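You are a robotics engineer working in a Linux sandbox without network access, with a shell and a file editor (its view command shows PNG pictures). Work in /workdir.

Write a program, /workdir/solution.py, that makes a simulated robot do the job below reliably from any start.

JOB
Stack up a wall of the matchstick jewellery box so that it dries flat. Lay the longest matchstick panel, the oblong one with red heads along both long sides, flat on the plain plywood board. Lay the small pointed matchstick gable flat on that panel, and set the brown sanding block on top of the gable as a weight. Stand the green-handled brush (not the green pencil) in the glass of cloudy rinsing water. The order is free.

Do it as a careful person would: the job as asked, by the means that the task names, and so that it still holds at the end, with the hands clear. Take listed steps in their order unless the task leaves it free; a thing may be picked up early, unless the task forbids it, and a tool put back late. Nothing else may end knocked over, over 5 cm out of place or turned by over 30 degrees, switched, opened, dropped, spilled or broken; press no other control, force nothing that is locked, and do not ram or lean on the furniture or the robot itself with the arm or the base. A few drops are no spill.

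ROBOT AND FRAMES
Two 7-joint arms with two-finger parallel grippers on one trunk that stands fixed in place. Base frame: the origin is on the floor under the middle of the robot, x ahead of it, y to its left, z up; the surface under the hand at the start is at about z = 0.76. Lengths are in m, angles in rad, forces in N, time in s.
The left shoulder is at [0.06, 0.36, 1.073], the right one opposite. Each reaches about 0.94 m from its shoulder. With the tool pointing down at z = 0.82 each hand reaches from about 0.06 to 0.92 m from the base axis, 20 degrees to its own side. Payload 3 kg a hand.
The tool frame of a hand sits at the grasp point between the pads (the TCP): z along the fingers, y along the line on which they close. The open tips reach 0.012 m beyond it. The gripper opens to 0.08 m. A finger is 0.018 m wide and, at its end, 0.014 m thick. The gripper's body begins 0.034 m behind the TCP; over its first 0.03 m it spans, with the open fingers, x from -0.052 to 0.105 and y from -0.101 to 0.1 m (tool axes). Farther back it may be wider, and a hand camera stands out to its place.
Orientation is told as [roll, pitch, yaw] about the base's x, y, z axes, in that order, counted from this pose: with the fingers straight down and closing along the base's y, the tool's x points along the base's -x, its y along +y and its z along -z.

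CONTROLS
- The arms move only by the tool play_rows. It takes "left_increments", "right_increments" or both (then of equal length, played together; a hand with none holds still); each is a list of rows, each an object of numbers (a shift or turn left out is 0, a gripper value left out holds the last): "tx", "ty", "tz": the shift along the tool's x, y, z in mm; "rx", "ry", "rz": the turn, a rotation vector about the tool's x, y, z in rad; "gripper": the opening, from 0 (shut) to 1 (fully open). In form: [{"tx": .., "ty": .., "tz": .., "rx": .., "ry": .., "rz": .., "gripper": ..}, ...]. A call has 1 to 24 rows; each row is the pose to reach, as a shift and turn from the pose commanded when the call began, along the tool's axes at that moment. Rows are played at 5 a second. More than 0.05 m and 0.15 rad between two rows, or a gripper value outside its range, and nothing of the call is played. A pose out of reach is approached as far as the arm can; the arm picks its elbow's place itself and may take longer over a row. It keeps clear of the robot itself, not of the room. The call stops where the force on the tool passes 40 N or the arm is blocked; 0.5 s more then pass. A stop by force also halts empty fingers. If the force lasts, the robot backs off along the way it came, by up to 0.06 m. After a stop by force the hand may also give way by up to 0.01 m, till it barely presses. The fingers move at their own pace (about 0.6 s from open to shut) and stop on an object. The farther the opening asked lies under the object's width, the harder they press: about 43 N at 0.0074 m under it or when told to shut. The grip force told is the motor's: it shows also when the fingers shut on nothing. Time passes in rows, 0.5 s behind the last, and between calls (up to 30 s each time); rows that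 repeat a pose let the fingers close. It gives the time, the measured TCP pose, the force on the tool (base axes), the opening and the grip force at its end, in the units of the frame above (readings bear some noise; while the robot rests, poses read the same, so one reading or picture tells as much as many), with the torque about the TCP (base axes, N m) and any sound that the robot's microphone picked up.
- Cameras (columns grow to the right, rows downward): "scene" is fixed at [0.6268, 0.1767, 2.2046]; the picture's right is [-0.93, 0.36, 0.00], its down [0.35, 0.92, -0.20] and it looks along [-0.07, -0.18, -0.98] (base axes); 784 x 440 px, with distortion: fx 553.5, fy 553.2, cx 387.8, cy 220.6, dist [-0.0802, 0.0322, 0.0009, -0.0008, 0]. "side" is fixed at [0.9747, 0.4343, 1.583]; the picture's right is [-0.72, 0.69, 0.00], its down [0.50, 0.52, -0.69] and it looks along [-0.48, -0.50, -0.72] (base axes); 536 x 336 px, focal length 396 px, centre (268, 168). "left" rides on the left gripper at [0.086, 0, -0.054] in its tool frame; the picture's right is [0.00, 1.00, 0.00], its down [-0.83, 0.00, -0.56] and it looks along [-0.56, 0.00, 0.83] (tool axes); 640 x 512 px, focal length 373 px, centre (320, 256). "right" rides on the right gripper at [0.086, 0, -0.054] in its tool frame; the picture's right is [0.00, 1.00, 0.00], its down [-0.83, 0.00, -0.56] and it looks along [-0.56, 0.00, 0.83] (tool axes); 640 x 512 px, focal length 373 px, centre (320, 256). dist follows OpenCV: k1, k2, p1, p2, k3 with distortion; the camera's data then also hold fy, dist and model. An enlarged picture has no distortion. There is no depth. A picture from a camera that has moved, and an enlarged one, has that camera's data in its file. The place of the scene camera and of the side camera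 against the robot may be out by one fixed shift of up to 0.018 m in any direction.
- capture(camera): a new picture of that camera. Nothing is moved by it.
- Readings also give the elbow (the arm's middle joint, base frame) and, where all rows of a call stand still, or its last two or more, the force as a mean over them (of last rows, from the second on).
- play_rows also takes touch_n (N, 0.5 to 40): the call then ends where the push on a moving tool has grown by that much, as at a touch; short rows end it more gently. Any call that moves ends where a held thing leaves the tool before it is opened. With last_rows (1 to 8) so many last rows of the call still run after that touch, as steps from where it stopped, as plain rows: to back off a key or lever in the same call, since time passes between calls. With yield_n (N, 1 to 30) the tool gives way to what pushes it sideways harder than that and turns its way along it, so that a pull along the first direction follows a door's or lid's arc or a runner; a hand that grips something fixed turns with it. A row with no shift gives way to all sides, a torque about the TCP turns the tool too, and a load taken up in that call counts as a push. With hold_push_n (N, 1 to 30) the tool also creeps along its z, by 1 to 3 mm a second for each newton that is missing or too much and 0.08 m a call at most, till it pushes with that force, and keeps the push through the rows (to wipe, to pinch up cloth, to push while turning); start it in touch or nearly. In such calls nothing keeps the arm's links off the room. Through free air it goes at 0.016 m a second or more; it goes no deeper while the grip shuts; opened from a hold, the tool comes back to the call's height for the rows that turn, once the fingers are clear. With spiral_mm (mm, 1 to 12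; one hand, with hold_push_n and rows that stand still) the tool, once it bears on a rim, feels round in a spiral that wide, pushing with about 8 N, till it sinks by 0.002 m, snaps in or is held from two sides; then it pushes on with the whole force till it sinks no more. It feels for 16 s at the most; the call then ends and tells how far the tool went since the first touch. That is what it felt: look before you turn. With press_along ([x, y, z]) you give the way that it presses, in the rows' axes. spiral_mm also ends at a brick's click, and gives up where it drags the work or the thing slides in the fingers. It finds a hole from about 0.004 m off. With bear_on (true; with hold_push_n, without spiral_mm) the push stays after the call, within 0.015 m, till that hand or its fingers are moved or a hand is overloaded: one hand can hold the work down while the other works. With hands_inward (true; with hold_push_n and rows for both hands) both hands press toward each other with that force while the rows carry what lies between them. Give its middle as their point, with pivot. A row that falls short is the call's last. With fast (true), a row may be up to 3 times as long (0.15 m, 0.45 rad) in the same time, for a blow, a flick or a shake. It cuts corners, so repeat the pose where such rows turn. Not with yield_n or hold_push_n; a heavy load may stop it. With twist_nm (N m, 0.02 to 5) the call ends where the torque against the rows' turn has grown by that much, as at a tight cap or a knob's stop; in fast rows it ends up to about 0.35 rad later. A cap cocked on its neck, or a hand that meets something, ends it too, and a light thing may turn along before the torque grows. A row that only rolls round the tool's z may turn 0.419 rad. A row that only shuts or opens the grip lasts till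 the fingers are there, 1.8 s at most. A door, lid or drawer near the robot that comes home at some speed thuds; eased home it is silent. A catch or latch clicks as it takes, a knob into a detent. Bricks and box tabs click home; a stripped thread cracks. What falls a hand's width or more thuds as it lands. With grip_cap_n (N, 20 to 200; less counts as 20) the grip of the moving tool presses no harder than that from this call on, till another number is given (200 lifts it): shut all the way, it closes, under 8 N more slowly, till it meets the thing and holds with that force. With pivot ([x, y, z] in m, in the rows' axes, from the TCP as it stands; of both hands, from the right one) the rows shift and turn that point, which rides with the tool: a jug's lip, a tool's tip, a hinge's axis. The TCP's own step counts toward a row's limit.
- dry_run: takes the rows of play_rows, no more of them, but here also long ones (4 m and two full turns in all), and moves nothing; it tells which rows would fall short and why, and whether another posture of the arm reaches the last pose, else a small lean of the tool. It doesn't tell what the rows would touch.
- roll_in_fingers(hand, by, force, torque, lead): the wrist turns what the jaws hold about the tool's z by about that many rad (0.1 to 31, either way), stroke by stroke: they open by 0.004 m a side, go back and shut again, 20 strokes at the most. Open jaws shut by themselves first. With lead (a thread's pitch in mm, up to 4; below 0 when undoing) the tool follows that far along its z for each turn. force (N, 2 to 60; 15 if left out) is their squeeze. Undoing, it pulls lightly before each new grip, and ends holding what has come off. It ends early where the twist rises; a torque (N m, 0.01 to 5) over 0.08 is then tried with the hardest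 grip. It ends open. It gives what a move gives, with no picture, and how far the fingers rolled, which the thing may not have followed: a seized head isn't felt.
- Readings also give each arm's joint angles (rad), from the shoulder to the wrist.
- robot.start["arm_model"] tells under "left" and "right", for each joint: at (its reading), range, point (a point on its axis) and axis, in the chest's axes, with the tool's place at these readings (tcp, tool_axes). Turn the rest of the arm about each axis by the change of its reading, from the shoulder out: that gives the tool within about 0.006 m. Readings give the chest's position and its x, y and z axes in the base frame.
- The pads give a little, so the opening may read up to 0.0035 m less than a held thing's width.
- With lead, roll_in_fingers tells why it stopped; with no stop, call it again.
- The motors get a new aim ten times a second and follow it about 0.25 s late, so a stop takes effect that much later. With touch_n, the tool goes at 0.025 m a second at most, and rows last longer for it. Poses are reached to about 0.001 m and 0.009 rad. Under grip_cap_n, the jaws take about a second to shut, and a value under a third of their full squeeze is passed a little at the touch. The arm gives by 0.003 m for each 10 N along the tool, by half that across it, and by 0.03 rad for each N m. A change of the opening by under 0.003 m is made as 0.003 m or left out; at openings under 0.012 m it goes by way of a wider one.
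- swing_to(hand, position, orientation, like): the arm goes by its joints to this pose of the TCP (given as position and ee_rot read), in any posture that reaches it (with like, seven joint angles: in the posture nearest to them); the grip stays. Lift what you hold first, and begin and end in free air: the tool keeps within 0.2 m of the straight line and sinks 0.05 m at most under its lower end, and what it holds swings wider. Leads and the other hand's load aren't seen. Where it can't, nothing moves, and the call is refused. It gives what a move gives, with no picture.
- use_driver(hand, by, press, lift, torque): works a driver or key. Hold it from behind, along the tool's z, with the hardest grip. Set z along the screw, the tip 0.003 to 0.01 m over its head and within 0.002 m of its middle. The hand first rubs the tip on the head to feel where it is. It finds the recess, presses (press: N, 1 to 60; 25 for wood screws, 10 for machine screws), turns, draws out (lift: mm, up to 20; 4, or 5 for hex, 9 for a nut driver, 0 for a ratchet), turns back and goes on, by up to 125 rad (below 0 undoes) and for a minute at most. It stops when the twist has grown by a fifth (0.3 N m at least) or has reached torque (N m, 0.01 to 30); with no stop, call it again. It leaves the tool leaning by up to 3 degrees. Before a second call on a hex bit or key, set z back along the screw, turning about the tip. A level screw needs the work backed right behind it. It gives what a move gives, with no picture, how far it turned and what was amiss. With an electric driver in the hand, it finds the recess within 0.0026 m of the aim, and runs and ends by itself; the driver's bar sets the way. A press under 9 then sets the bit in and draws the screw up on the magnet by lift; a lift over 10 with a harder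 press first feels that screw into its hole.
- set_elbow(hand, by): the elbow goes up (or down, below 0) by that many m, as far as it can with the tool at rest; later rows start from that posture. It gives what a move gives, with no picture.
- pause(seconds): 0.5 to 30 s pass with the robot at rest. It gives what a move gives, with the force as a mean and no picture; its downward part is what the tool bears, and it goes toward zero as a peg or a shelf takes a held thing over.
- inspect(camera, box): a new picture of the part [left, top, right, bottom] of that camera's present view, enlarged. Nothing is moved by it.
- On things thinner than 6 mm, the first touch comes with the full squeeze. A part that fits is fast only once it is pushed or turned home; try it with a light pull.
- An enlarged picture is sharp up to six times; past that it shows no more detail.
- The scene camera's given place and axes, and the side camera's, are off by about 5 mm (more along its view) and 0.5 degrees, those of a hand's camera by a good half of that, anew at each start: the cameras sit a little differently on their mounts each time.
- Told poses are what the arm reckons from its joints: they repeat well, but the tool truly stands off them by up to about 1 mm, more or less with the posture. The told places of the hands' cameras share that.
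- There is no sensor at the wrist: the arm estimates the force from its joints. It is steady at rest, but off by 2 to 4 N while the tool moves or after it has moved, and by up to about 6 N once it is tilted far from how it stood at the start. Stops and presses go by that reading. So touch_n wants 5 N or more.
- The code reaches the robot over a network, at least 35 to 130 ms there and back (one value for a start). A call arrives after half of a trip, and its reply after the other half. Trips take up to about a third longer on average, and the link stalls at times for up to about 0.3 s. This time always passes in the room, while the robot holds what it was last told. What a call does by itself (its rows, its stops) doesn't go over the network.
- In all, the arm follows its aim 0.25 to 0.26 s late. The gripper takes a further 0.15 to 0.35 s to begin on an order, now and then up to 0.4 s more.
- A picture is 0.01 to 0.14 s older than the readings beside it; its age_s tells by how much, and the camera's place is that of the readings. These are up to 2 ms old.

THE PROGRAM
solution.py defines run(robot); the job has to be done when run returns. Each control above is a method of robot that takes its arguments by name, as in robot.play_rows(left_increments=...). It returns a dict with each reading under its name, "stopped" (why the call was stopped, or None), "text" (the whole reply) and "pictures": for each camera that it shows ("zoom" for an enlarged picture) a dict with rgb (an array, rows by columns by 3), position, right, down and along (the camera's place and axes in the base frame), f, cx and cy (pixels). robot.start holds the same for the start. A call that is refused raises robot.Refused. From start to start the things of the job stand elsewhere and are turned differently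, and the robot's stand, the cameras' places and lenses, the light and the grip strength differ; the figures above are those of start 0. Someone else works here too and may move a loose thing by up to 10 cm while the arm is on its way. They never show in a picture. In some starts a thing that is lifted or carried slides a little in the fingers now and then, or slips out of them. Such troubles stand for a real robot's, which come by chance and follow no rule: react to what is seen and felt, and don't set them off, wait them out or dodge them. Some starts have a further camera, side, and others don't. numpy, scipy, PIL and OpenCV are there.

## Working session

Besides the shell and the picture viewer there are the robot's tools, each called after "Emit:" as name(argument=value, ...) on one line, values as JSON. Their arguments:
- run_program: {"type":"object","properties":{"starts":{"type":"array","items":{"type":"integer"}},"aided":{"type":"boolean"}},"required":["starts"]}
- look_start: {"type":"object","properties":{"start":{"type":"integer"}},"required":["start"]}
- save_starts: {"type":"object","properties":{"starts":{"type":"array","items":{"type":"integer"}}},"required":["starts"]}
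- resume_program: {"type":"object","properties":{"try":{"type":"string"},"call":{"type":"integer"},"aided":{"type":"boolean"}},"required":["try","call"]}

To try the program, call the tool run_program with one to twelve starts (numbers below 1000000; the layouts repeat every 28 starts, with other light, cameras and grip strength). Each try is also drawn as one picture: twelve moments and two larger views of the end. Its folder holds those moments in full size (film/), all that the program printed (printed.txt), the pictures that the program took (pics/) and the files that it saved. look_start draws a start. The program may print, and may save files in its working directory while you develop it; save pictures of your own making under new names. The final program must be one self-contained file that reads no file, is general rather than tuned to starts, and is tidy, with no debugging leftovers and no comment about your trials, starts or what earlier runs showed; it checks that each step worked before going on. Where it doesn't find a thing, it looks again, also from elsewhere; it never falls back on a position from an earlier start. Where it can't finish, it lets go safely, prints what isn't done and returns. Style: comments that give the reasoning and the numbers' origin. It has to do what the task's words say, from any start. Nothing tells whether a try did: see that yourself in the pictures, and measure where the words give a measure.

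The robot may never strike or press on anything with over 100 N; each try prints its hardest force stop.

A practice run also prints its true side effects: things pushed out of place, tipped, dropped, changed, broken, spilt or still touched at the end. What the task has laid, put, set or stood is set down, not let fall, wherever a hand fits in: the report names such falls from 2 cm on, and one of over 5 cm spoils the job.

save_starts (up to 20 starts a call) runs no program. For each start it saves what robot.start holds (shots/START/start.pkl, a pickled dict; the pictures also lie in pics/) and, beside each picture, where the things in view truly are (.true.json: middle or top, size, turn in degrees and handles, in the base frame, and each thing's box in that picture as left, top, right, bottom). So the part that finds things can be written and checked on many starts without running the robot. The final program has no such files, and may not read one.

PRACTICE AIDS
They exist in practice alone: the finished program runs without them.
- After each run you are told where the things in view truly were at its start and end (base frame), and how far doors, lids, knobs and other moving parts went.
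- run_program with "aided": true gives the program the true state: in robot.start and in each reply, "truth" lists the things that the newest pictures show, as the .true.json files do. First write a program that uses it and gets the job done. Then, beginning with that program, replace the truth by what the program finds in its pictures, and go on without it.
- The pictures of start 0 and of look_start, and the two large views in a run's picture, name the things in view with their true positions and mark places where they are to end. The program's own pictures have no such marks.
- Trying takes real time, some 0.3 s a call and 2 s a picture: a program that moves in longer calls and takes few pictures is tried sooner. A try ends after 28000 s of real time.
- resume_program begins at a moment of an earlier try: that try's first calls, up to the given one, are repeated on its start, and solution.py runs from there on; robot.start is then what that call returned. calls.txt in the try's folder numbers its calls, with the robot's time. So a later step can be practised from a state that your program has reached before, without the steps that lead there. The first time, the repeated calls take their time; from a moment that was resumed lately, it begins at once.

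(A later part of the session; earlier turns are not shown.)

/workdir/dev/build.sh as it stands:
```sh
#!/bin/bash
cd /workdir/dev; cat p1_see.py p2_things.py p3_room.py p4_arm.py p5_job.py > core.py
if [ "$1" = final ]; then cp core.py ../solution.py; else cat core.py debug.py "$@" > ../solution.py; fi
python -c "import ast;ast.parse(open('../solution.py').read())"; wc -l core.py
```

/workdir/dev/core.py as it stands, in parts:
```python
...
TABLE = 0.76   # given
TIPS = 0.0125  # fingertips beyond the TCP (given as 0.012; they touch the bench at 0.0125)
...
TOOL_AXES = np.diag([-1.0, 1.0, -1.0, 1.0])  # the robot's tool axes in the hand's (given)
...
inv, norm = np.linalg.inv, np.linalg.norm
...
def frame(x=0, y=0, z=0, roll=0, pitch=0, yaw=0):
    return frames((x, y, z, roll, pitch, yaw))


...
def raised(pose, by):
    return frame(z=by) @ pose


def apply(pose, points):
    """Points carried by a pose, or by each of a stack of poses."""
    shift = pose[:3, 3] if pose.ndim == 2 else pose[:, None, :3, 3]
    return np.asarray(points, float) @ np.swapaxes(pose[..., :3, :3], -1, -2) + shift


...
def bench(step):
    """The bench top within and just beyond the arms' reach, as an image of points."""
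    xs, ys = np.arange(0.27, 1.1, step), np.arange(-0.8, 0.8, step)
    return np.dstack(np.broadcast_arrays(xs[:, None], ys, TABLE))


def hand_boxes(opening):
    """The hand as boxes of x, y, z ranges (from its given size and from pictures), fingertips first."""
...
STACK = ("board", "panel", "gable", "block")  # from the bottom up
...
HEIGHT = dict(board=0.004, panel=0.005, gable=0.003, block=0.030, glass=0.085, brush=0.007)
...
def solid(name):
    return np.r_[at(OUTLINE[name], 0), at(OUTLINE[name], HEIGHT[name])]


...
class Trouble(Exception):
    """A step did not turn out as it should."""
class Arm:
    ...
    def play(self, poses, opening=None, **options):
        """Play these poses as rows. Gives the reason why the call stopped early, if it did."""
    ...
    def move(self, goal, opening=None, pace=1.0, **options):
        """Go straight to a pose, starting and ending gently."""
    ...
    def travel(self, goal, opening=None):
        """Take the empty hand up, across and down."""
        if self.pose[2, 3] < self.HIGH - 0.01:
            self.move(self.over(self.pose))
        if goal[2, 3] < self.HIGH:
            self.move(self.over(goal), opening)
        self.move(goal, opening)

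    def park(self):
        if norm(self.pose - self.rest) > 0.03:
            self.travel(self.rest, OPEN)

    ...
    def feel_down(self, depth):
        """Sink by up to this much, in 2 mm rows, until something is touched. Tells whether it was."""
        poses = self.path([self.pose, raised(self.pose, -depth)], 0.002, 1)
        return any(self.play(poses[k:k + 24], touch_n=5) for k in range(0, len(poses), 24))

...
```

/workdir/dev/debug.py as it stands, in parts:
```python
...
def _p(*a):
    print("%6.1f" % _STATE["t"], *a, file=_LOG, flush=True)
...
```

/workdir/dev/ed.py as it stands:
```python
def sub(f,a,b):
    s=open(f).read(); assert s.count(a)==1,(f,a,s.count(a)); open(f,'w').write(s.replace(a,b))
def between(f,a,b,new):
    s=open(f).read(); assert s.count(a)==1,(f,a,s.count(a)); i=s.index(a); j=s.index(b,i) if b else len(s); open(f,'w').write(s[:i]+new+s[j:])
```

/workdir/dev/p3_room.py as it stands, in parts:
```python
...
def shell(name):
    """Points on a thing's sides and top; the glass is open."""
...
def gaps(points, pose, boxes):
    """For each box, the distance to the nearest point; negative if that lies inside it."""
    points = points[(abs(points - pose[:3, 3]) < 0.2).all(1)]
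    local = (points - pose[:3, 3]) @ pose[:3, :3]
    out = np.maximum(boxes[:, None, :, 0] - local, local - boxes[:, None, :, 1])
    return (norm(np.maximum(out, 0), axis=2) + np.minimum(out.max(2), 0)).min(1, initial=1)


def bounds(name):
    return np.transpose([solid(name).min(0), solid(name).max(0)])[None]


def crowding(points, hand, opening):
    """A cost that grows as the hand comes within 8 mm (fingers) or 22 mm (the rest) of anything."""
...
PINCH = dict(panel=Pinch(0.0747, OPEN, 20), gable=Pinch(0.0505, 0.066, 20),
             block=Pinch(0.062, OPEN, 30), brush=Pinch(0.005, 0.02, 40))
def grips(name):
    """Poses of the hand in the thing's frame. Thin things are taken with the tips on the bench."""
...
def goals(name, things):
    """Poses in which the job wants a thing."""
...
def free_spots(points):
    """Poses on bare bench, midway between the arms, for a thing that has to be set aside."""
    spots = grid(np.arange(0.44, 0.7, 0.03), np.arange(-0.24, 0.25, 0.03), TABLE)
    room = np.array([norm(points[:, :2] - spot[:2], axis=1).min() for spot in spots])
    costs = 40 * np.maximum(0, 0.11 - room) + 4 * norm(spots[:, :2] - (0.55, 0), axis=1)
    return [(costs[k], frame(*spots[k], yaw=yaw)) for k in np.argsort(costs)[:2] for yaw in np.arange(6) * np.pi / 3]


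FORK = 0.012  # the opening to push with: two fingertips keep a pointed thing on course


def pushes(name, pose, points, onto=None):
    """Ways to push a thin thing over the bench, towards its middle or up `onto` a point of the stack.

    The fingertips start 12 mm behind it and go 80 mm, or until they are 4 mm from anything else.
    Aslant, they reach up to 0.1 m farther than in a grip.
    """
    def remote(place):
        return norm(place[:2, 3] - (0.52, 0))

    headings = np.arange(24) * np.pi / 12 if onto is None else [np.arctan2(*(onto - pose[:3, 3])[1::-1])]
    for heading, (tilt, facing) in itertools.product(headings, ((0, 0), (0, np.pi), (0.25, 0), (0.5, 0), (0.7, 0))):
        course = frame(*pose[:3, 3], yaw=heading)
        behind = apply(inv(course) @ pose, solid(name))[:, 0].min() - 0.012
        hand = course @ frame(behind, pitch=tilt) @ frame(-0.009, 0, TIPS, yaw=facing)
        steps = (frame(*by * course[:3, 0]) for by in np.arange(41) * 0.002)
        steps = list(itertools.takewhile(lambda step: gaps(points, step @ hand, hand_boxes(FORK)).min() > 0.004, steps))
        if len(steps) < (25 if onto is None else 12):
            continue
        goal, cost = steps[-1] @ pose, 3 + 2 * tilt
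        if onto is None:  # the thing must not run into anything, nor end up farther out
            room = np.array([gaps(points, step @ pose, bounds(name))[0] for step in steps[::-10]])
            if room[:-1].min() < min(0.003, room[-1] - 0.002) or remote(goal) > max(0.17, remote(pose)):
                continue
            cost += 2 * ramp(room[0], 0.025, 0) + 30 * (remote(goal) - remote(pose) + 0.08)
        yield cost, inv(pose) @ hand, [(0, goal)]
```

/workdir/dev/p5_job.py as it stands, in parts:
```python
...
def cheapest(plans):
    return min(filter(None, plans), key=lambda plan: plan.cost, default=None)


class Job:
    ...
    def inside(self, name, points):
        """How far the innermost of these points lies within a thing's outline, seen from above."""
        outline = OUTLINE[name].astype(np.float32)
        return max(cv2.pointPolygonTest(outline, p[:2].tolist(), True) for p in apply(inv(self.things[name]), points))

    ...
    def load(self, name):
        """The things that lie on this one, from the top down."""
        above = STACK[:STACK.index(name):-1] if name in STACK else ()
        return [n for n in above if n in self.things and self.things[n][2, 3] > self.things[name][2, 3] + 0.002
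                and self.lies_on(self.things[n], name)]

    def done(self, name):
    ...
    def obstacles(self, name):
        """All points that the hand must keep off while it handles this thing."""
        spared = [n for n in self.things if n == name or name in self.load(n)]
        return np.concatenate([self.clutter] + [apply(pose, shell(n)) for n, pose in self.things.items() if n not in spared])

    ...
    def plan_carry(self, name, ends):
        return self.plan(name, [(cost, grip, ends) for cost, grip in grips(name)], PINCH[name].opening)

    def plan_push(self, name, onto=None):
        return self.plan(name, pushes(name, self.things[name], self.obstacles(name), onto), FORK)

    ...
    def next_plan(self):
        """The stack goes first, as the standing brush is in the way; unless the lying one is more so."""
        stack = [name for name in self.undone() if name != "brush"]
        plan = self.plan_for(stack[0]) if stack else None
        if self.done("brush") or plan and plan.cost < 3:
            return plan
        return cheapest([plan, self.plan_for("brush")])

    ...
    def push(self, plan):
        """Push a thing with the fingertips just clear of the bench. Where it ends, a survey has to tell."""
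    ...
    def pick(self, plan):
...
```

```bash
cd /workdir/dev && cat p5_job.py
```

```text
# ----------------------------------------------------------------------------------------------
# The job
# ----------------------------------------------------------------------------------------------
Plan = collections.namedtuple("Plan", "cost name arm grip goal opening")
# Where each hand takes its survey pictures: x, y to its own side, z, pitch. At a pitch of 0.6 the
# camera looks straight down. If something is not found, the second set looks from elsewhere.
SURVEYS = (((0.45, 0.56, 1.15, 0.45), (0.68, 0.42, 1.15, 0.3), (0.66, 0.14, 1.15, 0.25), (0.48, 0.14, 1.15, 0.45)),
           ((0.45, 0.4, 1.06, 0.6), (0.64, 0.54, 1.1, 0.45), (0.72, 0.28, 1.06, 0.3), (0.66, 0.02, 1.06, 0.2),
            (0.5, 0.03, 1.06, 0.6)))
WORDS = dict(panel="the long panel is not on the board", gable="the gable is not on the panel",
             block="the sanding block is not on the gable", brush="the brush does not stand in the glass")


def cheapest(plans):
    return min(filter(None, plans), key=lambda plan: plan.cost, default=None)


class Job:
    def __init__(self, robot):
        self.arms = [Arm(robot, "right", -1), Arm(robot, "left", 1)]
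        self.things = {}                 # name: pose, as last seen
        self.clutter = np.zeros((0, 3))  # everything else
        self.failed = []                 # plans that have gone wrong
        self.misses = collections.Counter()  # how often in a row each thing could not be picked up
        self.held = None                 # the plan in hand, its grip kept up to date
        self.stacked = set()             # things that have been laid on their support

    def other(self, arm):
        return self.arms[arm is self.arms[0]]

    # ---- seeing ------------------------------------------------------------------------------
    def solids(self, names):
        return [apply(self.things[name], solid(name)) for name in names]

    def inside(self, name, points):
        """How far the innermost of these points lies within a thing's outline, seen from above."""
        outline = OUTLINE[name].astype(np.float32)
        return max(cv2.pointPolygonTest(outline, p[:2].tolist(), True) for p in apply(inv(self.things[name]), points))

    def lies_on(self, pose, under):
        return self.inside(under, [pose[:3, 3]]) > 0

    def settled(self, name, pose):
        """The pose, at the height of whatever lies under its middle."""
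        below = STACK[:STACK.index(name)] if name in STACK else ()
        tops = [self.things[n][2, 3] + HEIGHT[n] for n in below if n in self.things and self.lies_on(pose, n)]
        return raised(pose, max(tops, default=TABLE) - pose[2, 3])

    def decoys(self, name):
        """The panel's rows of heads, which would pass for a slope of the gable."""
        if name != "gable" or "panel" not in self.things:
            return []
        return [apply(self.things["panel"], grid((-0.074, 0.074), (0.034 * y, 0.037 * y), 0.004)) for y in (-1, 1)]

    def fit(self, name, pose, view, free=FLAT):
        """Refine a pose in a view from which all higher things are taken out."""
        top = apply(pose, solid(name))[:, 2].max()
        higher = [s for s in self.solids(set(self.things) - {name}) if s[:, 2].max() > top]
        if name == "glass" and free == FLAT:
            free = (0, 1)
        return refine(name, pose, view.without(higher + self.decoys(name)), free)

    def check(self, name, view, free=FLAT, slack=0.0):
        """Is the thing about where it was thought to be? None if the view does not show the place.

        Its pose is brought up to date, unless the change is within the view's own error, `slack`.
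        """
        pose, fit, seen = self.fit(name, self.things[name], view, free)
        shown = seen > 0.05
        if not shown[0] or shown.sum() < 2:
            return None
        there = bool(fit[shown].min() > 0.4 and fit[shown].mean() > 0.6)  # a true fit has about 0.9
        if there and apart(name, pose, self.things[name]) > slack:
            self.things[name] = pose
        return there

    def find(self, name, views, lift=0.0):
        """The best fit anywhere. True ones score from 0.5 up, look-alikes under 0.35.

        The gable's heads and the glass's rim blur from afar: for them it is 0.3 and 0.1.
        """
        best, found = 0.15 if name in ("gable", "glass") and not lift else 0.4, None
        for view in views:
            for guess in guesses(name, view.without(self.decoys(name))):
                pose, fit, seen = self.fit(name, raised(self.settled(name, guess), lift), view)
                score = np.maximum(fit, 0).prod() * seen.mean() ** 2
                if score > best:
                    best, found = score, pose
            if best > 0.85:
                break
        if found is None and name in STACK[1:] and not lift:  # after a slip it may lie or lean on something
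            return self.find(name, views, 0.004)
        return found

    def locate(self, name, view):
        """Bring a thing's pose up to date from a close view, wherever in that view it is."""
        if not self.check(name, view):
            self.things[name] = self.find(name, [view])
            if self.things[name] is None:
                del self.things[name]
                raise Trouble(f"the {name} is not where it should be")

    def find_standing(self, views, least=2):
        """The brush, if its green handle leans out of the glass in at least so many views."""
        glass = self.things["glass"]
        poses = [in_glass(glass, heading, BOTTOM, lean) for heading in np.radians(np.arange(0, 360, 4))
                 for lean in np.radians((30, 33, 36))]
        near = [v for v in views if read(v.clear, v.project(glass[None, None, :3, 3] + (0, 0, 0.1))).all()]

        def fits(pose, refined):
            for view in near:
                _, y, z = apply(inv(pose), view.eye)
                facing = rolled(pose, np.arctan2(-y, z))
                if refined:
                    moved, fit, _ = refine("brush", facing, view)
                    yield fit[0] * (apart("brush", moved, facing) < 0.02)
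                else:
                    yield agreement("brush", facing[None], view, 0.005)[0][0, 0]

        best = max(poses, key=lambda pose: sum(fits(pose, False)))
        return best if sum(fit > 0.5 for fit in fits(best, True)) >= least else None

    def survey(self):
        """Look the whole bench over, and bring what is known of all things up to date."""
        views = []
        for arm in self.arms:
            arm.park()
        for spots in SURVEYS:
            for arm in self.arms:
                pictures = []
                for x, y, z, pitch in spots:
                    arm.move(frame(x, y * arm.side, z, pitch=pitch))
                    pictures.append(arm.picture())
                arm.park()
                arm.lens = arm.lens or Lens([picture for picture, _, _ in pictures])
                views += [View(*picture, arm.lens) for picture in pictures]
            self.identify(views)
            if len(self.things) == len(THINGS):
                break
        self.clutter = clutter(views, [p + 0.08 * (p - p.mean(0)) for p in self.solids(self.things)])
        for name in ("board", "glass"):  # the others get their close look when they are picked up
            if name in self.things and not self.load(name) and not (name == "glass" and self.done("brush")):
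                self.look_at(name)

    def identify(self, views):
        """From the top down: what is seen in its place is kept, with all it hides. The rest is searched for."""
        least = 1 if self.done("brush") else 2  # once it has been seen standing, one view confirms it
        self.things.pop("brush", None)
        for name in ("glass", "brush") + STACK[::-1]:
            if name in self.things:
                nearest = sorted(views, key=lambda view: norm(view.eye - self.things[name][:3, 3]))
                if self.load(name) or any(self.check(name, view, slack=0.012) for view in nearest):
                    continue
                del self.things[name]
            found = self.find_standing(views, least) if name == "brush" and "glass" in self.things else None
            found = self.find(name, views) if found is None else found
            if found is not None:
                self.things[name] = found
        for name, under in itertools.pairwise(STACK[::-1]):  # what is hidden goes along if the stack is moved
            if name in self.stacked and name in self.things:
                self.things.setdefault(under, self.things[name])
        for name in STACK:
            if name in self.things:
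                self.things[name] = self.settled(name, self.things[name])

    def look_at(self, name):
        """A close look from the nearer hand, with the thing in the middle of the picture."""
        x, y = self.things[name][:2, 3]
        arm = min(self.arms, key=lambda arm: abs(y - arm.shoulder[1]))
        arm.travel(frame(x + 0.02, y, Arm.HIGH, pitch=0.3), OPEN)
        if self.check(name, arm.view()) is False:
            del self.things[name]
        arm.park()

    # ---- judging -----------------------------------------------------------------------------
    def load(self, name):
        """The things that lie on this one, from the top down."""
        above = STACK[:STACK.index(name):-1] if name in STACK else ()
        return [n for n in above if n in self.things and self.things[n][2, 3] > self.things[name][2, 3] + 0.002
                and self.lies_on(self.things[n], name)]

    def done(self, name):
        if name not in self.things:
            return False
        if name == "brush":
            return self.things[name][2, 0] < -0.5  # only in the glass does it point down
        under = STACK[STACK.index(name) - 1]
        if name not in self.stacked or under not in self.things or name not in self.load(under):
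            return False
        if name != "panel" and not self.done(under):
            return False
        x, y, _, _, _, yaw = numbers_of(inv(self.things[under]) @ self.things[name])
        if name == "panel":  # it may overhang the board by a few millimetres, no more
            return abs(x) < 0.008 and abs(y) + 0.074 * abs(wrap(yaw, np.pi)) < 0.01
        if name == "gable":
            return abs(x) < 0.02 and abs(y) < 0.01
        return np.hypot(x, y) < 0.01  # the gable's edges are 18 mm from its centre

    def undone(self):
        return [name for name in WORDS if not self.done(name)]

    # ---- planning ----------------------------------------------------------------------------
    def obstacles(self, name):
        """All points that the hand must keep off while it handles this thing."""
        spared = [n for n in self.things if n == name or name in self.load(n)]
        return np.concatenate([self.clutter] + [apply(pose, shell(n)) for n, pose in self.things.items() if n not in spared])

    def plan(self, name, ways, opening):
        """Of these ways (cost, grip, goals), the cheapest that an arm can really do, or None."""
        points, plans = self.obstacles(name), []
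        for arm, (cost, grip, ends) in itertools.product(self.arms, ways):
            take = self.things[name] @ grip
            cost += arm.strain(take)
            cost += 1.5 * sum(p.name == name and p.arm is arm and norm(p.grip - grip) < 0.001 for p in self.failed)
            if np.isfinite(cost):
                cost += crowding(points, take, opening)
                plans += [Plan(cost + extra + arm.strain(goal @ grip), name, arm, grip, goal, opening)
                          for extra, goal in ends]
        # Room at the goal is only worked out while a plan can still be among the twelve best.
        best = []
        for plan in sorted(plans, key=lambda plan: plan.cost):
            if not np.isfinite(plan.cost) or len(best) == 12 and plan.cost > best[-1].cost:
                break
            above = points[points[:, 2] > plan.goal[2, 3] + 0.001] if name != "brush" else points
            best.append(plan._replace(cost=plan.cost + crowding(above, plan.goal @ plan.grip, opening)))
            best = sorted(best, key=lambda plan: plan.cost)[:12]
        for plan in best:
            self.other(plan.arm).park()
            take, put = self.things[name] @ plan.grip, plan.goal @ plan.grip
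            if plan.arm.reaches([plan.arm.over(take), take, raised(take, 0.05), raised(put, 0.05), put]):
                return plan
        return None

    def plan_carry(self, name, ends):
        return self.plan(name, [(cost, grip, ends) for cost, grip in grips(name)], PINCH[name].opening)

    def plan_push(self, name, onto=None):
        return self.plan(name, pushes(name, self.things[name], self.obstacles(name), onto), FORK)

    def plan_for(self, name):
        """The next move that brings a thing nearer to its goal, or None."""
        support = "glass" if name == "brush" else STACK[STACK.index(name) - 1]
        if name not in self.things or support not in self.things:
            return None
        in_the_way = [n for n in self.load(name) + self.load(support) if n != name]
        plan = None if in_the_way else self.plan_carry(name, goals(name, self.things))
        if plan is None:  # no hand reaches both places, or something must come off first
            name = (in_the_way + [name])[0]
            plan = self.plan_carry(name, free_spots(self.obstacles(None)))
        pose = self.things[name]
        if name not in ("panel", "gable") or pose[2, 3] > TABLE + 0.002:
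            return plan
        if name == "gable" and self.done("panel") and self.inside("panel", apply(pose, shell(name))) > 0.006:
            # It leans on the panel's edge, where no pinch gets hold of it.
            middle = np.clip(apply(inv(self.things["panel"]), pose[:3, 3]), (-0.044, -0.008, 0), (0.044, 0.008, 0))
            return self.plan_push(name, apply(self.things["panel"], middle)) or self.plan_push(name) or plan
        if plan is None or self.misses[name] > 1:
            return self.plan_push(name) or plan
        if crowding(self.obstacles(name), pose @ plan.grip, plan.opening) > 3:
            return cheapest([plan, self.plan_push(name)])
        return plan

    def next_plan(self):
        """The stack goes first, as the standing brush is in the way; unless the lying one is more so."""
        stack = [name for name in self.undone() if name != "brush"]
        plan = self.plan_for(stack[0]) if stack else None
        if self.done("brush") or plan and plan.cost < 3:
            return plan
        return cheapest([plan, self.plan_for("brush")])

    def route(self, goal_poses):
        """Hand poses that carry the held thing through these: low, and over bare bench where it can."""
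        _, name, arm, grip, *_ = self.held
        points, boxes, box = self.obstacles(name), hand_boxes(arm.opening), bounds(name)
        box[0, 2, 0] -= 0.15 * box[0, 0, 1]  # its ends may droop
        beneath = box - [(0, 0), (0, 0), (0.2, 0)]

        def free(hand):
            thing = hand @ inv(grip)
            return (min(gaps(points, hand, boxes).min(), gaps(points, thing, box)[0]) > 0.01
                    and apply(thing, solid(name))[:, 2].min() > TABLE + 0.01 and np.isfinite(arm.strain(hand)))

        for lift in (0.03, 0.045, 0.06, 0.08, 0.11, 0.15, 0.2):
            floor = TABLE + lift + (arm.pose[2, 3] - self.things[name][2, 3])
            start, *ends = [raised(p, max(0, floor - p[2, 3])) for p in [arm.pose] + [g @ grip for g in goal_poses]]
            a, b = arm.numbers(start), arm.numbers(ends[0])
            sideways = np.array([b[1] - a[1], a[0] - b[0], 0, 0, 0, 0]) / (norm(b[:2] - a[:2]) + 1e-6)
            ways = []
            for detour in (0, 0.06, -0.06, 0.13, -0.13):
                middle = (a + b) / 2 + detour * sideways
                middle[2] = max(a[2], b[2])
                way = [start] + [frames(middle)] * bool(detour or abs(a[2] - b[2]) > 0.04) + ends
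                hands = arm.path(way, 0.015, 0.12)
                if free(start) and all(map(free, hands)):
                    over_things = sum(gaps(points, hand @ inv(grip), beneath)[0] < 0 for hand in hands)
                    ways.append((over_things + 30 * abs(detour), way))
            if ways:
                return min(ways, key=lambda pair: pair[0])[1]
        return [start] + ends

    # ---- doing -------------------------------------------------------------------------------
    def approach(self, plan):
        """Bring the jaws just over the thing. Tells whether the plan still holds."""
        _, name, arm, grip, *_ = plan
        arm.travel(raised(self.things[name] @ grip, 0.12), plan.opening)
        # Go on only when a low look confirms the one before it: someone may be moving the thing.
        for look in range(4):
            before = self.things[name]
            self.locate(name, arm.view())
            if apart(name, before, self.things[name]) > 0.015:
                return False
            arm.move(raised(self.things[name] @ grip, HEIGHT[name] + 0.014), touch_n=8)
            x, y, _ = (inv(before @ grip) @ self.things[name] @ grip)[:3, 3]
            if look and abs(x) < 0.006 and abs(y) < 0.002:  # only across the jaws is there little room
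                return True
        raise Trouble(f"the {name} does not lie still")

    def push(self, plan):
        """Push a thing with the fingertips just clear of the bench. Where it ends, a survey has to tell."""
        _, name, arm, grip, goal, _ = plan
        start = self.things.pop(name) @ grip
        arm.travel(raised(start, 0.1), FORK)
        arm.move(raised(start, 0.02), touch_n=8)
        if not arm.feel_down(0.025) or arm.pose[2, 3] > start[2, 3] + 0.002:
            raise Trouble(f"the bench is not felt behind the {name}")
        clear = arm.pose[2, 3] - start[2, 3] + 0.0008
        arm.play([raised(start, clear)])
        arm.move(raised(goal @ grip, clear), pace=0.25, touch_n=6)
        self.misses[name] = 0
        arm.park()

    def pick(self, plan):
        _, name, arm, grip, *_ = plan
        self.stacked.discard(name)
        self.misses[name] += 1
        pinch = PINCH[name]
        # Thin things are taken as low as the fingers go. On the stack, the height is known.
        lying = self.settled(name, self.things[name])
        by_touch = name != "block" and lying[2, 3] < TABLE + 0.002
        lowest = (lying @ grip)[2, 3]
        highest = (self.things[name] @ grip)[2, 3] + (0.011 if name == "block" else 0.002)  # it still catches
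        arm.feel_down(arm.pose[2, 3] - lowest + (0.004 if by_touch else -0.0005))
        if arm.pose[2, 3] > lowest + 0.002:  # a false touch passes at the second go
            arm.feel_down(arm.pose[2, 3] - lowest + (0.002 if by_touch else -0.0005))
        if arm.pose[2, 3] > highest:
            raise Trouble(f"a finger has come down on something beside the {name}")
        if by_touch:
            arm.play([raised(arm.pose, 0.0004)])  # so that the fingers close without scraping
        arm.jaws(0, grip_cap_n=pinch.force)
        if abs(arm.opening - pinch.width) > 0.004:
            raise Trouble(f"the jaws have not closed on the {name} as they should")
        self.misses[name] = 0
        self.check(name, arm.view())  # closing has centred it
        self.held = plan._replace(grip=inv(self.things[name]) @ arm.pose)

    def shift(self, hand, **options):
        """Move the loaded hand."""
        _, name, arm, grip, *_ = self.held
        try:
            arm.move(hand, pace=0.7, **options)
        finally:
            self.things[name] = arm.pose @ inv(grip)
        if not self.holds():
            raise Trouble(f"the {name} has slipped out of the fingers")

    def regrip(self):
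        """Take over the held thing's pose as just seen: it may have slid in the fingers."""
        self.held = self.held._replace(grip=inv(self.things[self.held.name]) @ self.held.arm.pose)

    def follow_panel(self, view):
        """The long panel has little room on the board, so a slide in the fingers is made up for."""
        if self.held.name == "panel" and self.check("panel", view, PINCHED, slack=0.003):
            self.regrip()

    def lay(self, goal, support=None):
        """Set the held thing down flat; on a support, in the same place on it wherever that is seen."""
        _, name, arm, grip, *_ = self.held
        # The load hides what is right under it, so the hand first stops a little short.
        short = dict(panel=0.02, block=0.06).get(name, 0) * bool(support) * (goal @ grip)[:3, 0] * (1, 1, 0)
        *way, across = self.route([frame(*short) @ raised(goal, 0.022), raised(goal, 0.022)])
        for hand in way:
            self.shift(hand)
        view = arm.view()
        self.follow_panel(view)
        if support:
            before = self.things[support]
            if self.check(support, view, slack=0.006) is False:
                del self.things[support]
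                raise Trouble(f"the {support} is no longer where it was")
            goal = self.things[support] @ inv(before) @ goal
        self.shift(across)
        self.shift(raised(goal @ self.held.grip, 0.008), touch_n=8)
        if not arm.feel_down(arm.pose[2, 3] - (goal @ self.held.grip)[2, 3] + goal[2, 3] - TABLE + 0.008):
            raise Trouble(f"nothing is felt under the {name}")
        self.things[name] = self.settled(name, goal)
        self.let_go()
        if support:
            self.stacked.add(name)
        self.locate(name, arm.view())

    def let_go(self):
        arm = self.held.arm
        arm.jaws(self.held.opening)
        self.held = None
        arm.move(raised(arm.pose, 0.11))

    def stand_brush(self, goal):
        """The hand's own camera looks along the brush, so the other hand watches it from the side."""
        arm, glass = self.held.arm, self.things["glass"]
        heading = np.arctan2(goal[1, 0], goal[0, 0])
        stations = [in_glass(glass, heading, height) for height in (0.105, 0.105, 0.065, 0.03)]
        for hand in self.route(stations[:1]):
            self.shift(hand)
        watcher = self.other(arm)
        watcher.travel(watcher.watching(glass, heading), OPEN)
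        error = None
        for station in stations[1:]:
            view = watcher.view().without([apply(arm.pose, grid(*box)) for box in hand_boxes(arm.opening)])
            if error is None:  # where the watcher sees the glass tells by how much its camera is out
                upright = frame(*glass[:3, 3], yaw=heading)
                seen, fit, _ = self.fit("glass", upright, view, (0, 2))
                error = (seen - upright)[:3, 3]
                if fit[0] < 0.5 or norm(error) > 0.009:
                    del self.things["glass"]
                    raise Trouble("the glass is no longer where it was")
            view.eye = view.eye - error
            self.follow_brush(view)
            self.shift(station @ self.held.grip, touch_n=6)
        # The bristles are too soft to be felt, so they stop just short of the floor.
        arm.play(arm.path([arm.pose, goal @ self.held.grip], 0.003, 0.1), touch_n=5)
        # The brush sinks away from the opening fingers onto the rim; the hand backs off along itself.
        arm.jaws(0.03)
        self.held = None
        arm.move(arm.pose @ frame(z=0.07))
        standing = self.find_standing([watcher.view(), arm.view()])
        watcher.park()
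        if standing is None:
            raise Trouble("the brush is not seen in the glass")
        self.things["brush"] = standing

    def follow_brush(self, view):
        """Between the pads the brush can only turn and slide in the plane that the watcher faces."""
        hand = self.held.arm.pose
        side = np.sign(apply(inv(self.things["brush"]), view.eye)[1])
        slips = frames([(x, 0, z, 0, turn, 0) for turn in np.arange(-25, 26) * 0.025
                        for x in np.arange(-4, 5) * 0.005 for z in (-0.004, 0, 0.004)])
        slips = np.r_[np.eye(4)[None], slips]
        poses = hand @ slips @ inv(hand) @ rolled(self.things["brush"], -side * np.pi / 2)
        score = agreement("brush", poses, view, 0.003)[0] @ (2, 1, 0.5)
        pose, fit, _ = refine("brush", poses[np.argmax(score)], view)
        if fit[0] < 0.4:
            raise Trouble("the brush is not seen in the fingers")
        self.things["brush"] = rolled(pose, side * np.pi / 2)
        self.regrip()

    def holds(self):
        return self.held and self.held.arm.opening >= PINCH[self.held.name].width - 0.004

    def carry_out(self, plan):
        if plan.opening == FORK:
            self.push(plan)
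            return
        if not self.approach(plan):
            print(f"The {plan.name} has been moved.")
            return
        origin = self.things[plan.name]
        self.pick(plan)
        try:
            if plan.goal[2, 3] < TABLE + 0.002:
                self.lay(plan.goal)
            elif plan.name == "brush":
                self.stand_brush(plan.goal)
            else:
                self.lay(plan.goal, STACK[STACK.index(plan.name) - 1])
        except Trouble:
            self.other(plan.arm).park()
            if self.holds():
                self.lay(origin)
            raise

    def release(self, plan):
        """After trouble: set down what may still be held, open the jaws and get the hand clear."""
        if self.holds():
            plan.arm.feel_down(plan.arm.pose[2, 3] - TABLE)
        self.held = None
        self.things.pop(plan.name, None)  # wherever it is now, it has to be found afresh
        plan.arm.jaws(plan.opening)
        plan.arm.park()

    def work(self):
        surveyed = False  # whether nothing has been touched since the last survey
        for _ in range(24):  # four moves and two surveys, and thrice as many to put things right
            plan = None
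            try:
                if surveyed or len(self.things) == len(THINGS):
                    plan = self.next_plan()
                if plan:
                    self.carry_out(plan)
                elif surveyed:
                    return
                else:
                    self.survey()
                surveyed = not plan
            except Trouble as trouble:
                print(f"Trying again: {trouble}.")
                surveyed = False
                if plan:
                    self.failed.append(plan)
                    with contextlib.suppress(Trouble):  # the next round parks the arms anew
                        self.release(plan)


def run(robot):
    job = Job(robot)
    job.work()
    for arm in job.arms:
        with contextlib.suppress(Trouble):
            arm.park()
    undone = job.undone()
    print("Not done: " + "; ".join(WORDS[name] for name in undone) + "." if undone else "All done.")
```

```bash
cd /workdir/dev && cat ed.py && cat debug.py && cat resume.py drop.py sm.sh && cat t20.py && grep -n "hold_push" -B14 -A6 e2.py | head -80
```

```text
def sub(f,a,b):
    s=open(f).read(); assert s.count(a)==1,(f,a,s.count(a)); open(f,'w').write(s.replace(a,b))
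def between(f,a,b,new):
    s=open(f).read(); assert s.count(a)==1,(f,a,s.count(a)); i=s.index(a); j=s.index(b,i) if b else len(s); open(f,'w').write(s[:i]+new+s[j:])


# ---- practice-only hooks -----------------------------------------------------------------------
import pickle, time as _time
np.set_printoptions(suppress=True, linewidth=200, precision=3)
_LOG = open("dbg.txt", "w")
_STATE = dict(n=0, truth={}, t=0)
_NM = dict(board=('plywood base', 0), panel=('long matchstick panel', 5.3), gable=('matchstick gable', 12.4 - 90),
           block=('sanding block', 0), brush=('glue brush', 0), glass=('rinsing glass', 0))
_PICS = []
def _p(*a):
    print("%6.1f" % _STATE["t"], *a, file=_LOG, flush=True)
def _f(pose):
    n = numbers_of(pose); return "[%.4f %.4f %.4f | %.1f %.1f %.1f]" % (*n[:3], *np.degrees(n[3:]))
def _wrap(cls, name, before=None, after=None):
    f = getattr(cls, name)
    def g(*a, **k):
        if before: before(*a, **k)
        r = f(*a, **k)
        if after: after(r, *a, **k)
        return r
    setattr(cls, name, g)
def _upd(r, arm, reply):
    _STATE["t"] = reply.get("time", 0); _STATE["F"] = reply.get(arm.name + "_contact_force"); _STATE["g"] = reply.get(arm.name + "_grasp_force")
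_wrap(Arm, "update", after=_upd)
def _play(r, arm, poses, opening=None, **o):
    if r or o.get("grip_cap_n") or (len(poses) == 7 and norm(poses[0] - poses[-1]) == 0):
        _p("  play", arm.name, _f(arm.pose), "op %.4f" % arm.opening, _STATE["g"], _STATE["F"], o, (r or "")[:20] if "as much as was asked" in (r or "") else r)
_wrap(Arm, "play", after=_play)
def _picture(arm):
    reply = arm.robot.capture(camera=arm.name); pic = reply["pictures"][arm.name]
    _STATE["n"] += 1
    for t in reply.get("truth") or []: _STATE["truth"][t["name"]] = t
    _PICS.append(dict(pic={**pic, "rgb": cv2.imencode(".png", pic["rgb"])[1]}, pose=arm.pose, opening=arm.opening, hand=arm.name, truth=dict(_STATE["truth"]), things=dict(_STATE["job"].things)))
    _p("  picture", _STATE["n"] - 1, arm.name, _f(arm.pose))
    return pic, arm.pose, arm.opening
Arm.picture = _picture
def _tr(name):
    t = _STATE["truth"].get(_NM[name][0])
    return "" if not t else "true %s yaw %.0f tilt %s" % (t["centre"], t["yaw"] + _NM[name][1], t.get("tilt"))
_fit = Job.fit
def _fit2(job, name, pose, view, free=FLAT):
    r = _fit(job, name, pose, view, free); _STATE["fit"] = (pose, r)
    if free == (0, 2): _p("  glass from the side", (r[0] - pose)[:3, 3] * 1000, r[1], r[2])
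    return r
Job.fit = _fit2
def _chk(r, job, name, view, free=FLAT, slack=0):
    old, (pose, fit, seen) = _STATE["fit"]
    d = numbers_of(inv(old) @ pose)
    if r or slack != 0.012: _p("  check", name, r, _f(pose), "d", np.r_[d[:3] * 1000, np.degrees(d[3:])].round(1), fit.round(2), seen.round(2), _tr(name))
_wrap(Job, "check", after=_chk)
_wrap(Job, "find", after=lambda r, job, name, views, lift=0: _p("  find", name, lift, None if r is None else _f(r), _tr(name)))
_wrap(Job, "find_standing", after=lambda r, job, views, least=2: _p("  find_standing", None if r is None else _f(r), _tr("brush")))
_wrap(Job, "plan", after=lambda r, job, name, o, op: _p("PLAN", name, op, None if r is None else "%.2f %s grip %s goal %s" % (r.cost, r.arm.name, _f(r.grip), _f(r.goal))))
_wrap(Job, "route", after=lambda r, job, g: _p("  route", *[_f(p) for p in r]))
def _held(job):
    t = _STATE["truth"].get(_NM[job.held.name][0])
    if not t: return ""
    m = apply(inv(job.held.arm.pose), t["centre"]) * 1000
    return "HELD %s mid %s yaw %.0f tilt %s op %.4f" % (job.held.name, m.round(0), np.degrees(wrap(np.radians(t["yaw"] + _NM[job.held.name][1]) - numbers_of(job.held.arm.pose)[5], np.pi)), t.get("tilt"), job.held.arm.opening)
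def _vw(r, arm):
    job = _STATE["job"]
    if job.held: _p("  ", _held(job))
_wrap(Arm, "view", after=_vw)
_wrap(Job, "regrip", after=lambda r, job: _p("  grip", _f(job.held.grip), _tr(job.held.name) if job.held.name == "brush" else "", _f(job.things[job.held.name]) if job.held.name == "brush" else ""))
_wrap(Job, "pick", after=lambda r, job, plan: _p("  grip", _f(job.held.grip), _held(job)))
_wrap(Job, "survey", before=lambda job: _p("SURVEY"), after=lambda r, job: _p("  undone", job.undone(), "clutter", len(job.clutter), [a.lens.shift.round(4) for a in job.arms]))
_wrap(Arm, "reaches", after=lambda r, arm, poses: None if r else _p("  not reached", arm.name, _f(poses[1]), _f(poses[-1])))
_wrap(Job, "__init__", after=lambda r, job, robot: _STATE.update(job=job))
def _trouble(self, *a):
    Exception.__init__(self, *a); _p("TROUBLE", *a)
Trouble.__init__ = _trouble
_run = run
def run(robot):
    try:
        _run(robot)
    finally:
        _p("END cpu %.0f" % _time.process_time())
        pickle.dump(dict(pics=_PICS, clutter=_STATE["job"].clutter.astype(np.float32)), open("log.pkl", "wb"))

# ---- practice-only: a resumed try begins with the panel on the board --------------------------
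_wrap(Job, "__init__", after=lambda r, job, robot: job.stacked.add("panel"))

# ---- practice-only: let each thing go once at an awkward place --------------------------------
_dropped = set()
_lay = Job.lay
def _lay2(job, goal, support=None):
    name, arm = job.held.name, job.held.arm
    if support and name not in _dropped:
        _dropped.add(name)
        rng = np.random.default_rng(int(abs(goal[0, 3]) * 100) + len(name) + ord(name[0]))
        a, d = rng.uniform(0, 2 * np.pi), rng.uniform(0.025, 0.05)
        if rng.random() < 0.5: a = np.pi / 2 * rng.choice((-1, 1))
        base = job.things["board"]
        to = frame(*apply(base, (d * np.cos(a) * 1.6, d * np.sin(a), 0))[:2], goal[2, 3], yaw=numbers_of(goal)[5] + rng.uniform(-.6, .6))
        flat = [t for k, t in _STATE["truth"].items() if ("panel" in k and "long" not in k or k == "pencil") and np.isfinite(arm.strain(frame(*t["centre"], yaw=numbers_of(job.things[name])[5]) @ job.held.grip))]
        if flat and rng.random() < 0.35 and name != "block":
            t = flat[rng.integers(len(flat))]; to = frame(*t["centre"][:2], 0.765, yaw=numbers_of(job.things[name])[5]); _p("DROP on", t["name"])
        _p("DROP", name, _f(inv(base) @ to))
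        for hand in job.route([raised(to, 0.022)]): job.shift(hand)
        arm.jaws(OPEN); arm.jaws(0)
        raise Trouble("dropped on purpose")
    return _lay(job, goal, support)
Job.lay = _lay2
#!/bin/bash
# short summary of a try's log
for d in "$@"; do echo "== $d"; grep "DROP\|PLAN\|TROUBLE\|SURVEY\|END\| False \| None " /workdir/runs/$d/dbg.txt | grep -v "play\|find_standing None" | sed 's/ | -\?0.0 -\?0.0 / | /g; s/0\.\([0-9][0-9][0-9]\)[0-9]/.\1/g' | cut -c1-150; done
# offline planning with a robot whose dry_run always agrees
from R import *
import time
class Rb:
    start={f'{h}_{k}':v for h,s in(('left',1),('right',-1)) for k,v in (('position',[.45,.56*s,1.15]),('ee_rot',[0,.45,0]),('opening',.08))}
    Refused=KeyError
    dry_run=staticmethod(lambda **k:dict(text=''))
def job(d,k=-1):
    r=Run(d); j=Job(Rb); j.things=dict(r.P[k]['things']); j.clutter=r.log['clutter'].astype(float); return r,j
def show(p): return None if p is None else '%.2f %s op %.3f grip %s goal %s'%(p.cost,p.arm.name,p.opening,numbers_of(p.grip).round(3),numbers_of(p.goal).round(3))
if __name__=='__main__':
    r,j=job('010_start20',39); j.stacked={'panel'}; t=time.time(); print(numbers_of(j.things['gable']),show(j.plan_for('gable')),time.time()-t)
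    for dx in (.02,.04,.06):
        j.things['gable']=frame(.837+dx,-.04,.76,yaw=1.8); j.clutter=j.clutter[j.clutter[:,0]<.6]; print(dx,show(j.plan_for('gable')))
    r,j=job('013_start21'); j.stacked={'panel'}; j.things['gable']=frame(.537,-.104,.76,yaw=np.radians(32.4)); t=time.time(); print(show(j.plan_for('gable')),time.time()-t); print(show(j.plan_push('gable')))
101-''','''        """Bring the jaws just over the thing. Tells whether the plan still holds."""
102-        _, name, arm, grip, *_ = plan
103-        self.other(arm).park()
104-        arm.travel(raised(self.things[name] @ grip, 0.12), plan.opening)
105-''')
106-sub(f,'''    def pick(self, plan):
107-        _, name, arm, grip, _ = plan
108-''','''    def slide(self, plan):
109-        """Draw a thing over the bench under the fingertips, with a push just above the force's noise."""
110-        _, name, arm, grip, goal, _ = plan
111-        if not arm.feel_down(arm.pose[2, 3] - (self.things[name] @ grip)[2, 3] + 0.006):
112-            raise Trouble(f"the {name} is not felt under the fingertips")
113-        way = goal[:2, 3] - self.things[name][:2, 3]
114-        down = -(arm.pose @ TOOL_AXES)[2, :3]
115:        arm.move(frame(*way) @ arm.pose, pace=0.2, hold_push_n=5, press_along=down.tolist())
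116-        self.things[name] = goal
117-        arm.move(raised(arm.pose, 0.11))
118-        if not self.check(name, arm.view()):
119-            del self.things[name]
120-
121-    def pick(self, plan):
```

```bash
cd /workdir/dev && cat > e6.py <<'EOF'
from ed import *
between('p3_room.py','FORK = 0.012',None,'''FORK = 0.012  # the opening to push with: two fingertips keep a pointed thing on course


def slides(name, pose, points, how, onto=None):
    """Ways to slide a thing towards the middle of the bench, or up `onto` a point of the stack.

    To "push", the fingertips start 12 mm behind it; to "drag", they press on its middle. Aslant,
    they reach 0.1 m farther than in a grip. They go 80 mm, or until anything else is in the way.
    """
    def remote(place):
        return norm(place[:2, 3] - (0.52, 0))

    for heading in np.arange(24) * np.pi / 12 if onto is None else [np.arctan2(*(onto - pose[:3, 3])[1::-1])]:
        course = frame(*pose[:3, 3], yaw=heading)
        (rear, front), (right, left), _ = bounds(name, inv(course) @ pose)[0]
        x, y, _ = apply(inv(course), points).T
        room = x[(x > 0) & (y > right) & (y < left)].min(initial=1) - front if onto is None else 1
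        tips = frame(rear - 0.012) if how == "push" else frame(z=HEIGHT[name])
        for tilt, facing in ((0, 0), (0, np.pi), (0.25, 0), (0.5, 0), (0.7, 0)):
            hand = course @ tips @ frame(pitch=tilt) @ frame(-0.009, 0, TIPS, yaw=facing)
            steps = (frame(*by * course[:3, 0]) for by in np.arange(0, min(0.08, room - 0.01), 0.002))
            steps = list(itertools.takewhile(lambda step: gaps(points, step @ hand, hand_boxes(FORK)).min() > 0.004, steps))
            if len(steps) < 12:
                continue
            goal = steps[-1] @ pose
            if onto is not None:
                yield 2 * tilt, inv(pose) @ hand, [(0, goal)]
            elif remote(goal) < max(0.17, remote(pose)):
                short = 20 * (0.08 - 0.002 * len(steps)) + 20 * (remote(goal) - remote(pose) + 0.08)
                yield 3 + 2 * tilt + short, inv(pose) @ hand, [(0, goal)]


''')
sub('p3_room.py','''def bounds(name):
    return np.transpose([solid(name).min(0), solid(name).max(0)])[None]
''','''def bounds(name, pose=np.eye(4)):
    corners = apply(pose, solid(name))
    return np.transpose([corners.min(0), corners.max(0)])[None]
''')
f='p5_job.py'
sub(f,'"cost name arm grip goal opening")','"cost name arm grip goal opening how")')
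sub(f,'''    def plan(self, name, ways, opening):
        """Of these ways (cost, grip, goals), the cheapest that an arm can really do, or None."""
        points, plans = self.obstacles(name), []
''','''    def plan(self, name, how, ways):
        """Of these ways (cost, grip, goals), the cheapest that an arm can really do, or None."""
        points, plans = self.obstacles(name), []
        opening = PINCH[name].opening if how == "carry" else FORK
''')
sub(f,'name, arm, grip, goal, opening)\n','name, arm, grip, goal, opening, how)\n')
between(f,'    def plan_carry(','    def next_plan(','''    def plan_carry(self, name, ends):
        return self.plan(name, "carry", [(cost, grip, ends) for cost, grip in grips(name)])

    def plan_slide(self, name, how, onto=None):
        return self.plan(name, how, slides(name, self.things[name], self.obstacles(name), how, onto))

    def plan_for(self, name):
        """The next move that brings a thing nearer to its goal, or None."""
        support = "glass" if name == "brush" else STACK[STACK.index(name) - 1]
        if name not in self.things or support not in self.things:
            return None
        in_the_way = [n for n in self.load(name) + self.load(support) if n != name]
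        plan = None if in_the_way else self.plan_carry(name, goals(name, self.things))
        if plan is None:  # no hand reaches both places, or something must come off first
            name = (in_the_way + [name])[0]
            plan = self.plan_carry(name, free_spots(self.obstacles(None)))
        pose = self.things[name]
        if name == "brush" or pose[2, 3] > TABLE + 0.002:
            return plan
        if name == "gable" and self.done("panel") and self.inside("panel", apply(pose, shell(name))) > 0.006:
            # It leans on the panel's edge, where no pinch gets hold of it.
            middle = np.clip(apply(inv(self.things["panel"]), pose[:3, 3]), (-0.044, -0.008, 0), (0.044, 0.008, 0))
            return self.plan_slide(name, "push", apply(self.things["panel"], middle)) or plan
        if plan is None:  # out of reach; a drag comes last, since it would take along what lies under it
            return self.plan_slide(name, "push") or self.plan_slide(name, "drag")
        if self.misses[name] > 1:
            return self.plan_slide(name, "push") or plan
        if crowding(self.obstacles(name), pose @ plan.grip, plan.opening) > 3:
            return cheapest([plan, self.plan_slide(name, "push")])
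        return plan

''')
between(f,'    def push(self, plan):','    def pick(self','''    def slide(self, plan):
        """Push or drag a thing over the bench. Where it ends up, a survey has to tell."""
        _, name, arm, grip, goal, *_ = plan
        start = self.things.pop(name) @ grip
        arm.travel(raised(start, 0.1), FORK)
        arm.move(raised(start, 0.02), touch_n=8)
        if not arm.feel_down(0.025) or arm.pose[2, 3] > start[2, 3] + 0.002:
            raise Trouble(f"the fingertips have not come down as they should at the {name}")
        felt = arm.pose[2, 3] - start[2, 3]
        if plan.how == "push":  # just clear of the bench
            arm.play([raised(start, felt + 0.0008)])
            arm.move(raised(goal @ grip, felt + 0.0008), pace=0.25, touch_n=6)
        else:  # with a push just above the noise of the force reading
            down = -(arm.pose @ TOOL_AXES)[2, :3]
            arm.move(raised(goal @ grip, felt), pace=0.2, hold_push_n=5, press_along=down.tolist())
        self.misses[name] = 0
        arm.park()

''')
sub(f,'''        if plan.opening == FORK:
            self.push(plan)
''','''        if plan.how != "carry":
            self.slide(plan)
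''')
sub('debug.py','lambda r, job, name, o, op: _p("PLAN", name, op,','lambda r, job, name, op, o: _p("PLAN", name, op,')
sub('t20.py',"j.plan_push('gable')","j.plan_slide('gable','push')")
sub('t20.py',"'%.2f %s op %.3f grip %s goal %s'%(p.cost,p.arm.name,p.opening,","'%.2f %s %s grip %s goal %s'%(p.cost,p.arm.name,p.how,")
EOF
python e6.py && ./build.sh resume.py && python t20.py
```

```text
1217 core.py
[ 0.837 -0.092  0.76   0.     0.     1.8  ] 4.35 right drag grip [-0.001 -0.002  0.018  0.     0.5    1.08 ] goal [ 0.762 -0.072  0.76   0.     0.     1.8  ] 8.470938205718994
0.02 9.42 right push grip [ 0.001 -0.03   0.015  0.     0.7    1.603] goal [ 0.782 -0.06   0.76   0.     0.     1.8  ]
0.04 6.89 right drag grip [-0.     0.001  0.018  0.     0.7    1.603] goal [ 0.802 -0.06   0.76   0.     0.     1.8  ]
0.06 None
0.56 left push grip [ 0.011 -0.046  0.012  0.     0.    -1.328] goal [ 0.504 -0.072  0.76   0.     0.     0.565] 0.6316888332366943
None
```

Emit:
resume_program(try="013_start21", call=138, aided=true)

```text
start 21: the program ran to its end; ended at 545 s after 144 calls; force stops 0; side effects: none; picture: runs/014_start21/film.png
truly, at the start (base frame, m): long matchstick panel middle [0.745, 0.076, 0.763], turned 21.0 degrees; plywood base middle [0.496, -0.073, 0.762], turned -134.0 degrees; matchstick gable middle [0.769, -0.207, 0.762], turned -94.0 degrees; sanding block middle [0.484, 0.215, 0.775], turned -74.0 degrees; glue brush middle [0.695, -0.269, 0.764], turned 3.0 degrees; water glass top [0.486, -0.393, 0.769], turned -41.0 degrees; rinsing glass middle [0.486, -0.393, 0.803], turned -41.0 degrees; paint brush middle [0.696, -0.393, 0.765], turned 7.0 degrees; varnish brush middle [0.702, -0.344, 0.766],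 turned -4.0 degrees; varnish jar lid middle [0.825, -0.485, 0.807], turned -110.0 degrees; spray bottle trigger middle [0.776, -0.657, 0.985], turned to -0.0 degrees (shut 0.0, open 20.0); varnish jar middle [0.825, -0.485, 0.785], turned -110.0 degrees; sponge middle [0.665, -0.675, 0.776]; red paint jar lid middle [0.815, -0.565, 0.803], turned -115.0 degrees; matchbox middle [0.64, 0.615, 0.767], turned -87.0 degrees; matchbox middle [0.635, 0.53, 0.767], turned -96.0 degrees
truly, at the end (base frame, m): long matchstick panel middle [0.497, -0.069, 0.767], turned 41.0 degrees; plywood base middle [0.495, -0.071, 0.762], turned -133.0 degrees; matchstick gable middle [0.501, -0.064, 0.771], turned 124.0 degrees; sanding block middle [0.502, -0.066, 0.787], turned -134.0 degrees; glue brush middle [0.458, -0.393, 0.846], turned 1.0 degrees; water glass top [0.486, -0.393, 0.769], turned -41.0 degrees; spray bottle trigger middle [0.776, -0.657, 0.985], turned to -0.0 degrees (shut 0.0, open 20.0); rinsing glass middle [0.486, -0.393, 0.803], turned -41.0 degrees; matchbox middle [0.635, 0.53, 0.767], turned -96.0 degrees; green matchbox tray middle [0.635, 0.53, 0.764], slid to 0.0 (shut 0.0, open 0.04); matchbox middle [0.64, 0.615, 0.767], turned -87.0 degrees; matchbox middle [0.645, 0.445, 0.767], turned 8.0 degrees; blue matchbox tray middle [0.645, 0.445, 0.764], slid to 0.0 (shut 0.0, open 0.04); sponge middle [0.665, -0.675, 0.776]
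truly, parts that move: spray bottle trigger turns from 0 (shut) to 20 (open) degrees: -0 at the start, -0 to -0 on the way, -0 at the end; green matchbox tray slides from 0 (shut) to 40 (open) mm: 0 at the start, 0 to 0 on the way, 0 at the end; blue matchbox tray slides from 0 (shut) to 40 (open) mm: 0 at the start, 0 to 0 on the way, 0 at the end; desk fan vanes turns from 0 (shut) to 180 (open) degrees: 0 at the start, 0 to 0 on the way, 0 at the end; press wheel turns from 0 (shut) to 1440 (open) degrees: 0 at the start, 0 to 0 on the way, 0 at the end; tweezer leg turns from 0 (shut) to 4 (open) degrees: -0 at the start, -0 to -0 on the way, -0 at the end; dial turns from 0 (shut) to 355 (open) degrees: 0 at the start, 0 to 0 on the way, 0 at the end; lamp switch turns from -8 (shut) to 8 (open) degrees: 8 at the start, 8 to 8 on the way, 8 at the end
All done.
```

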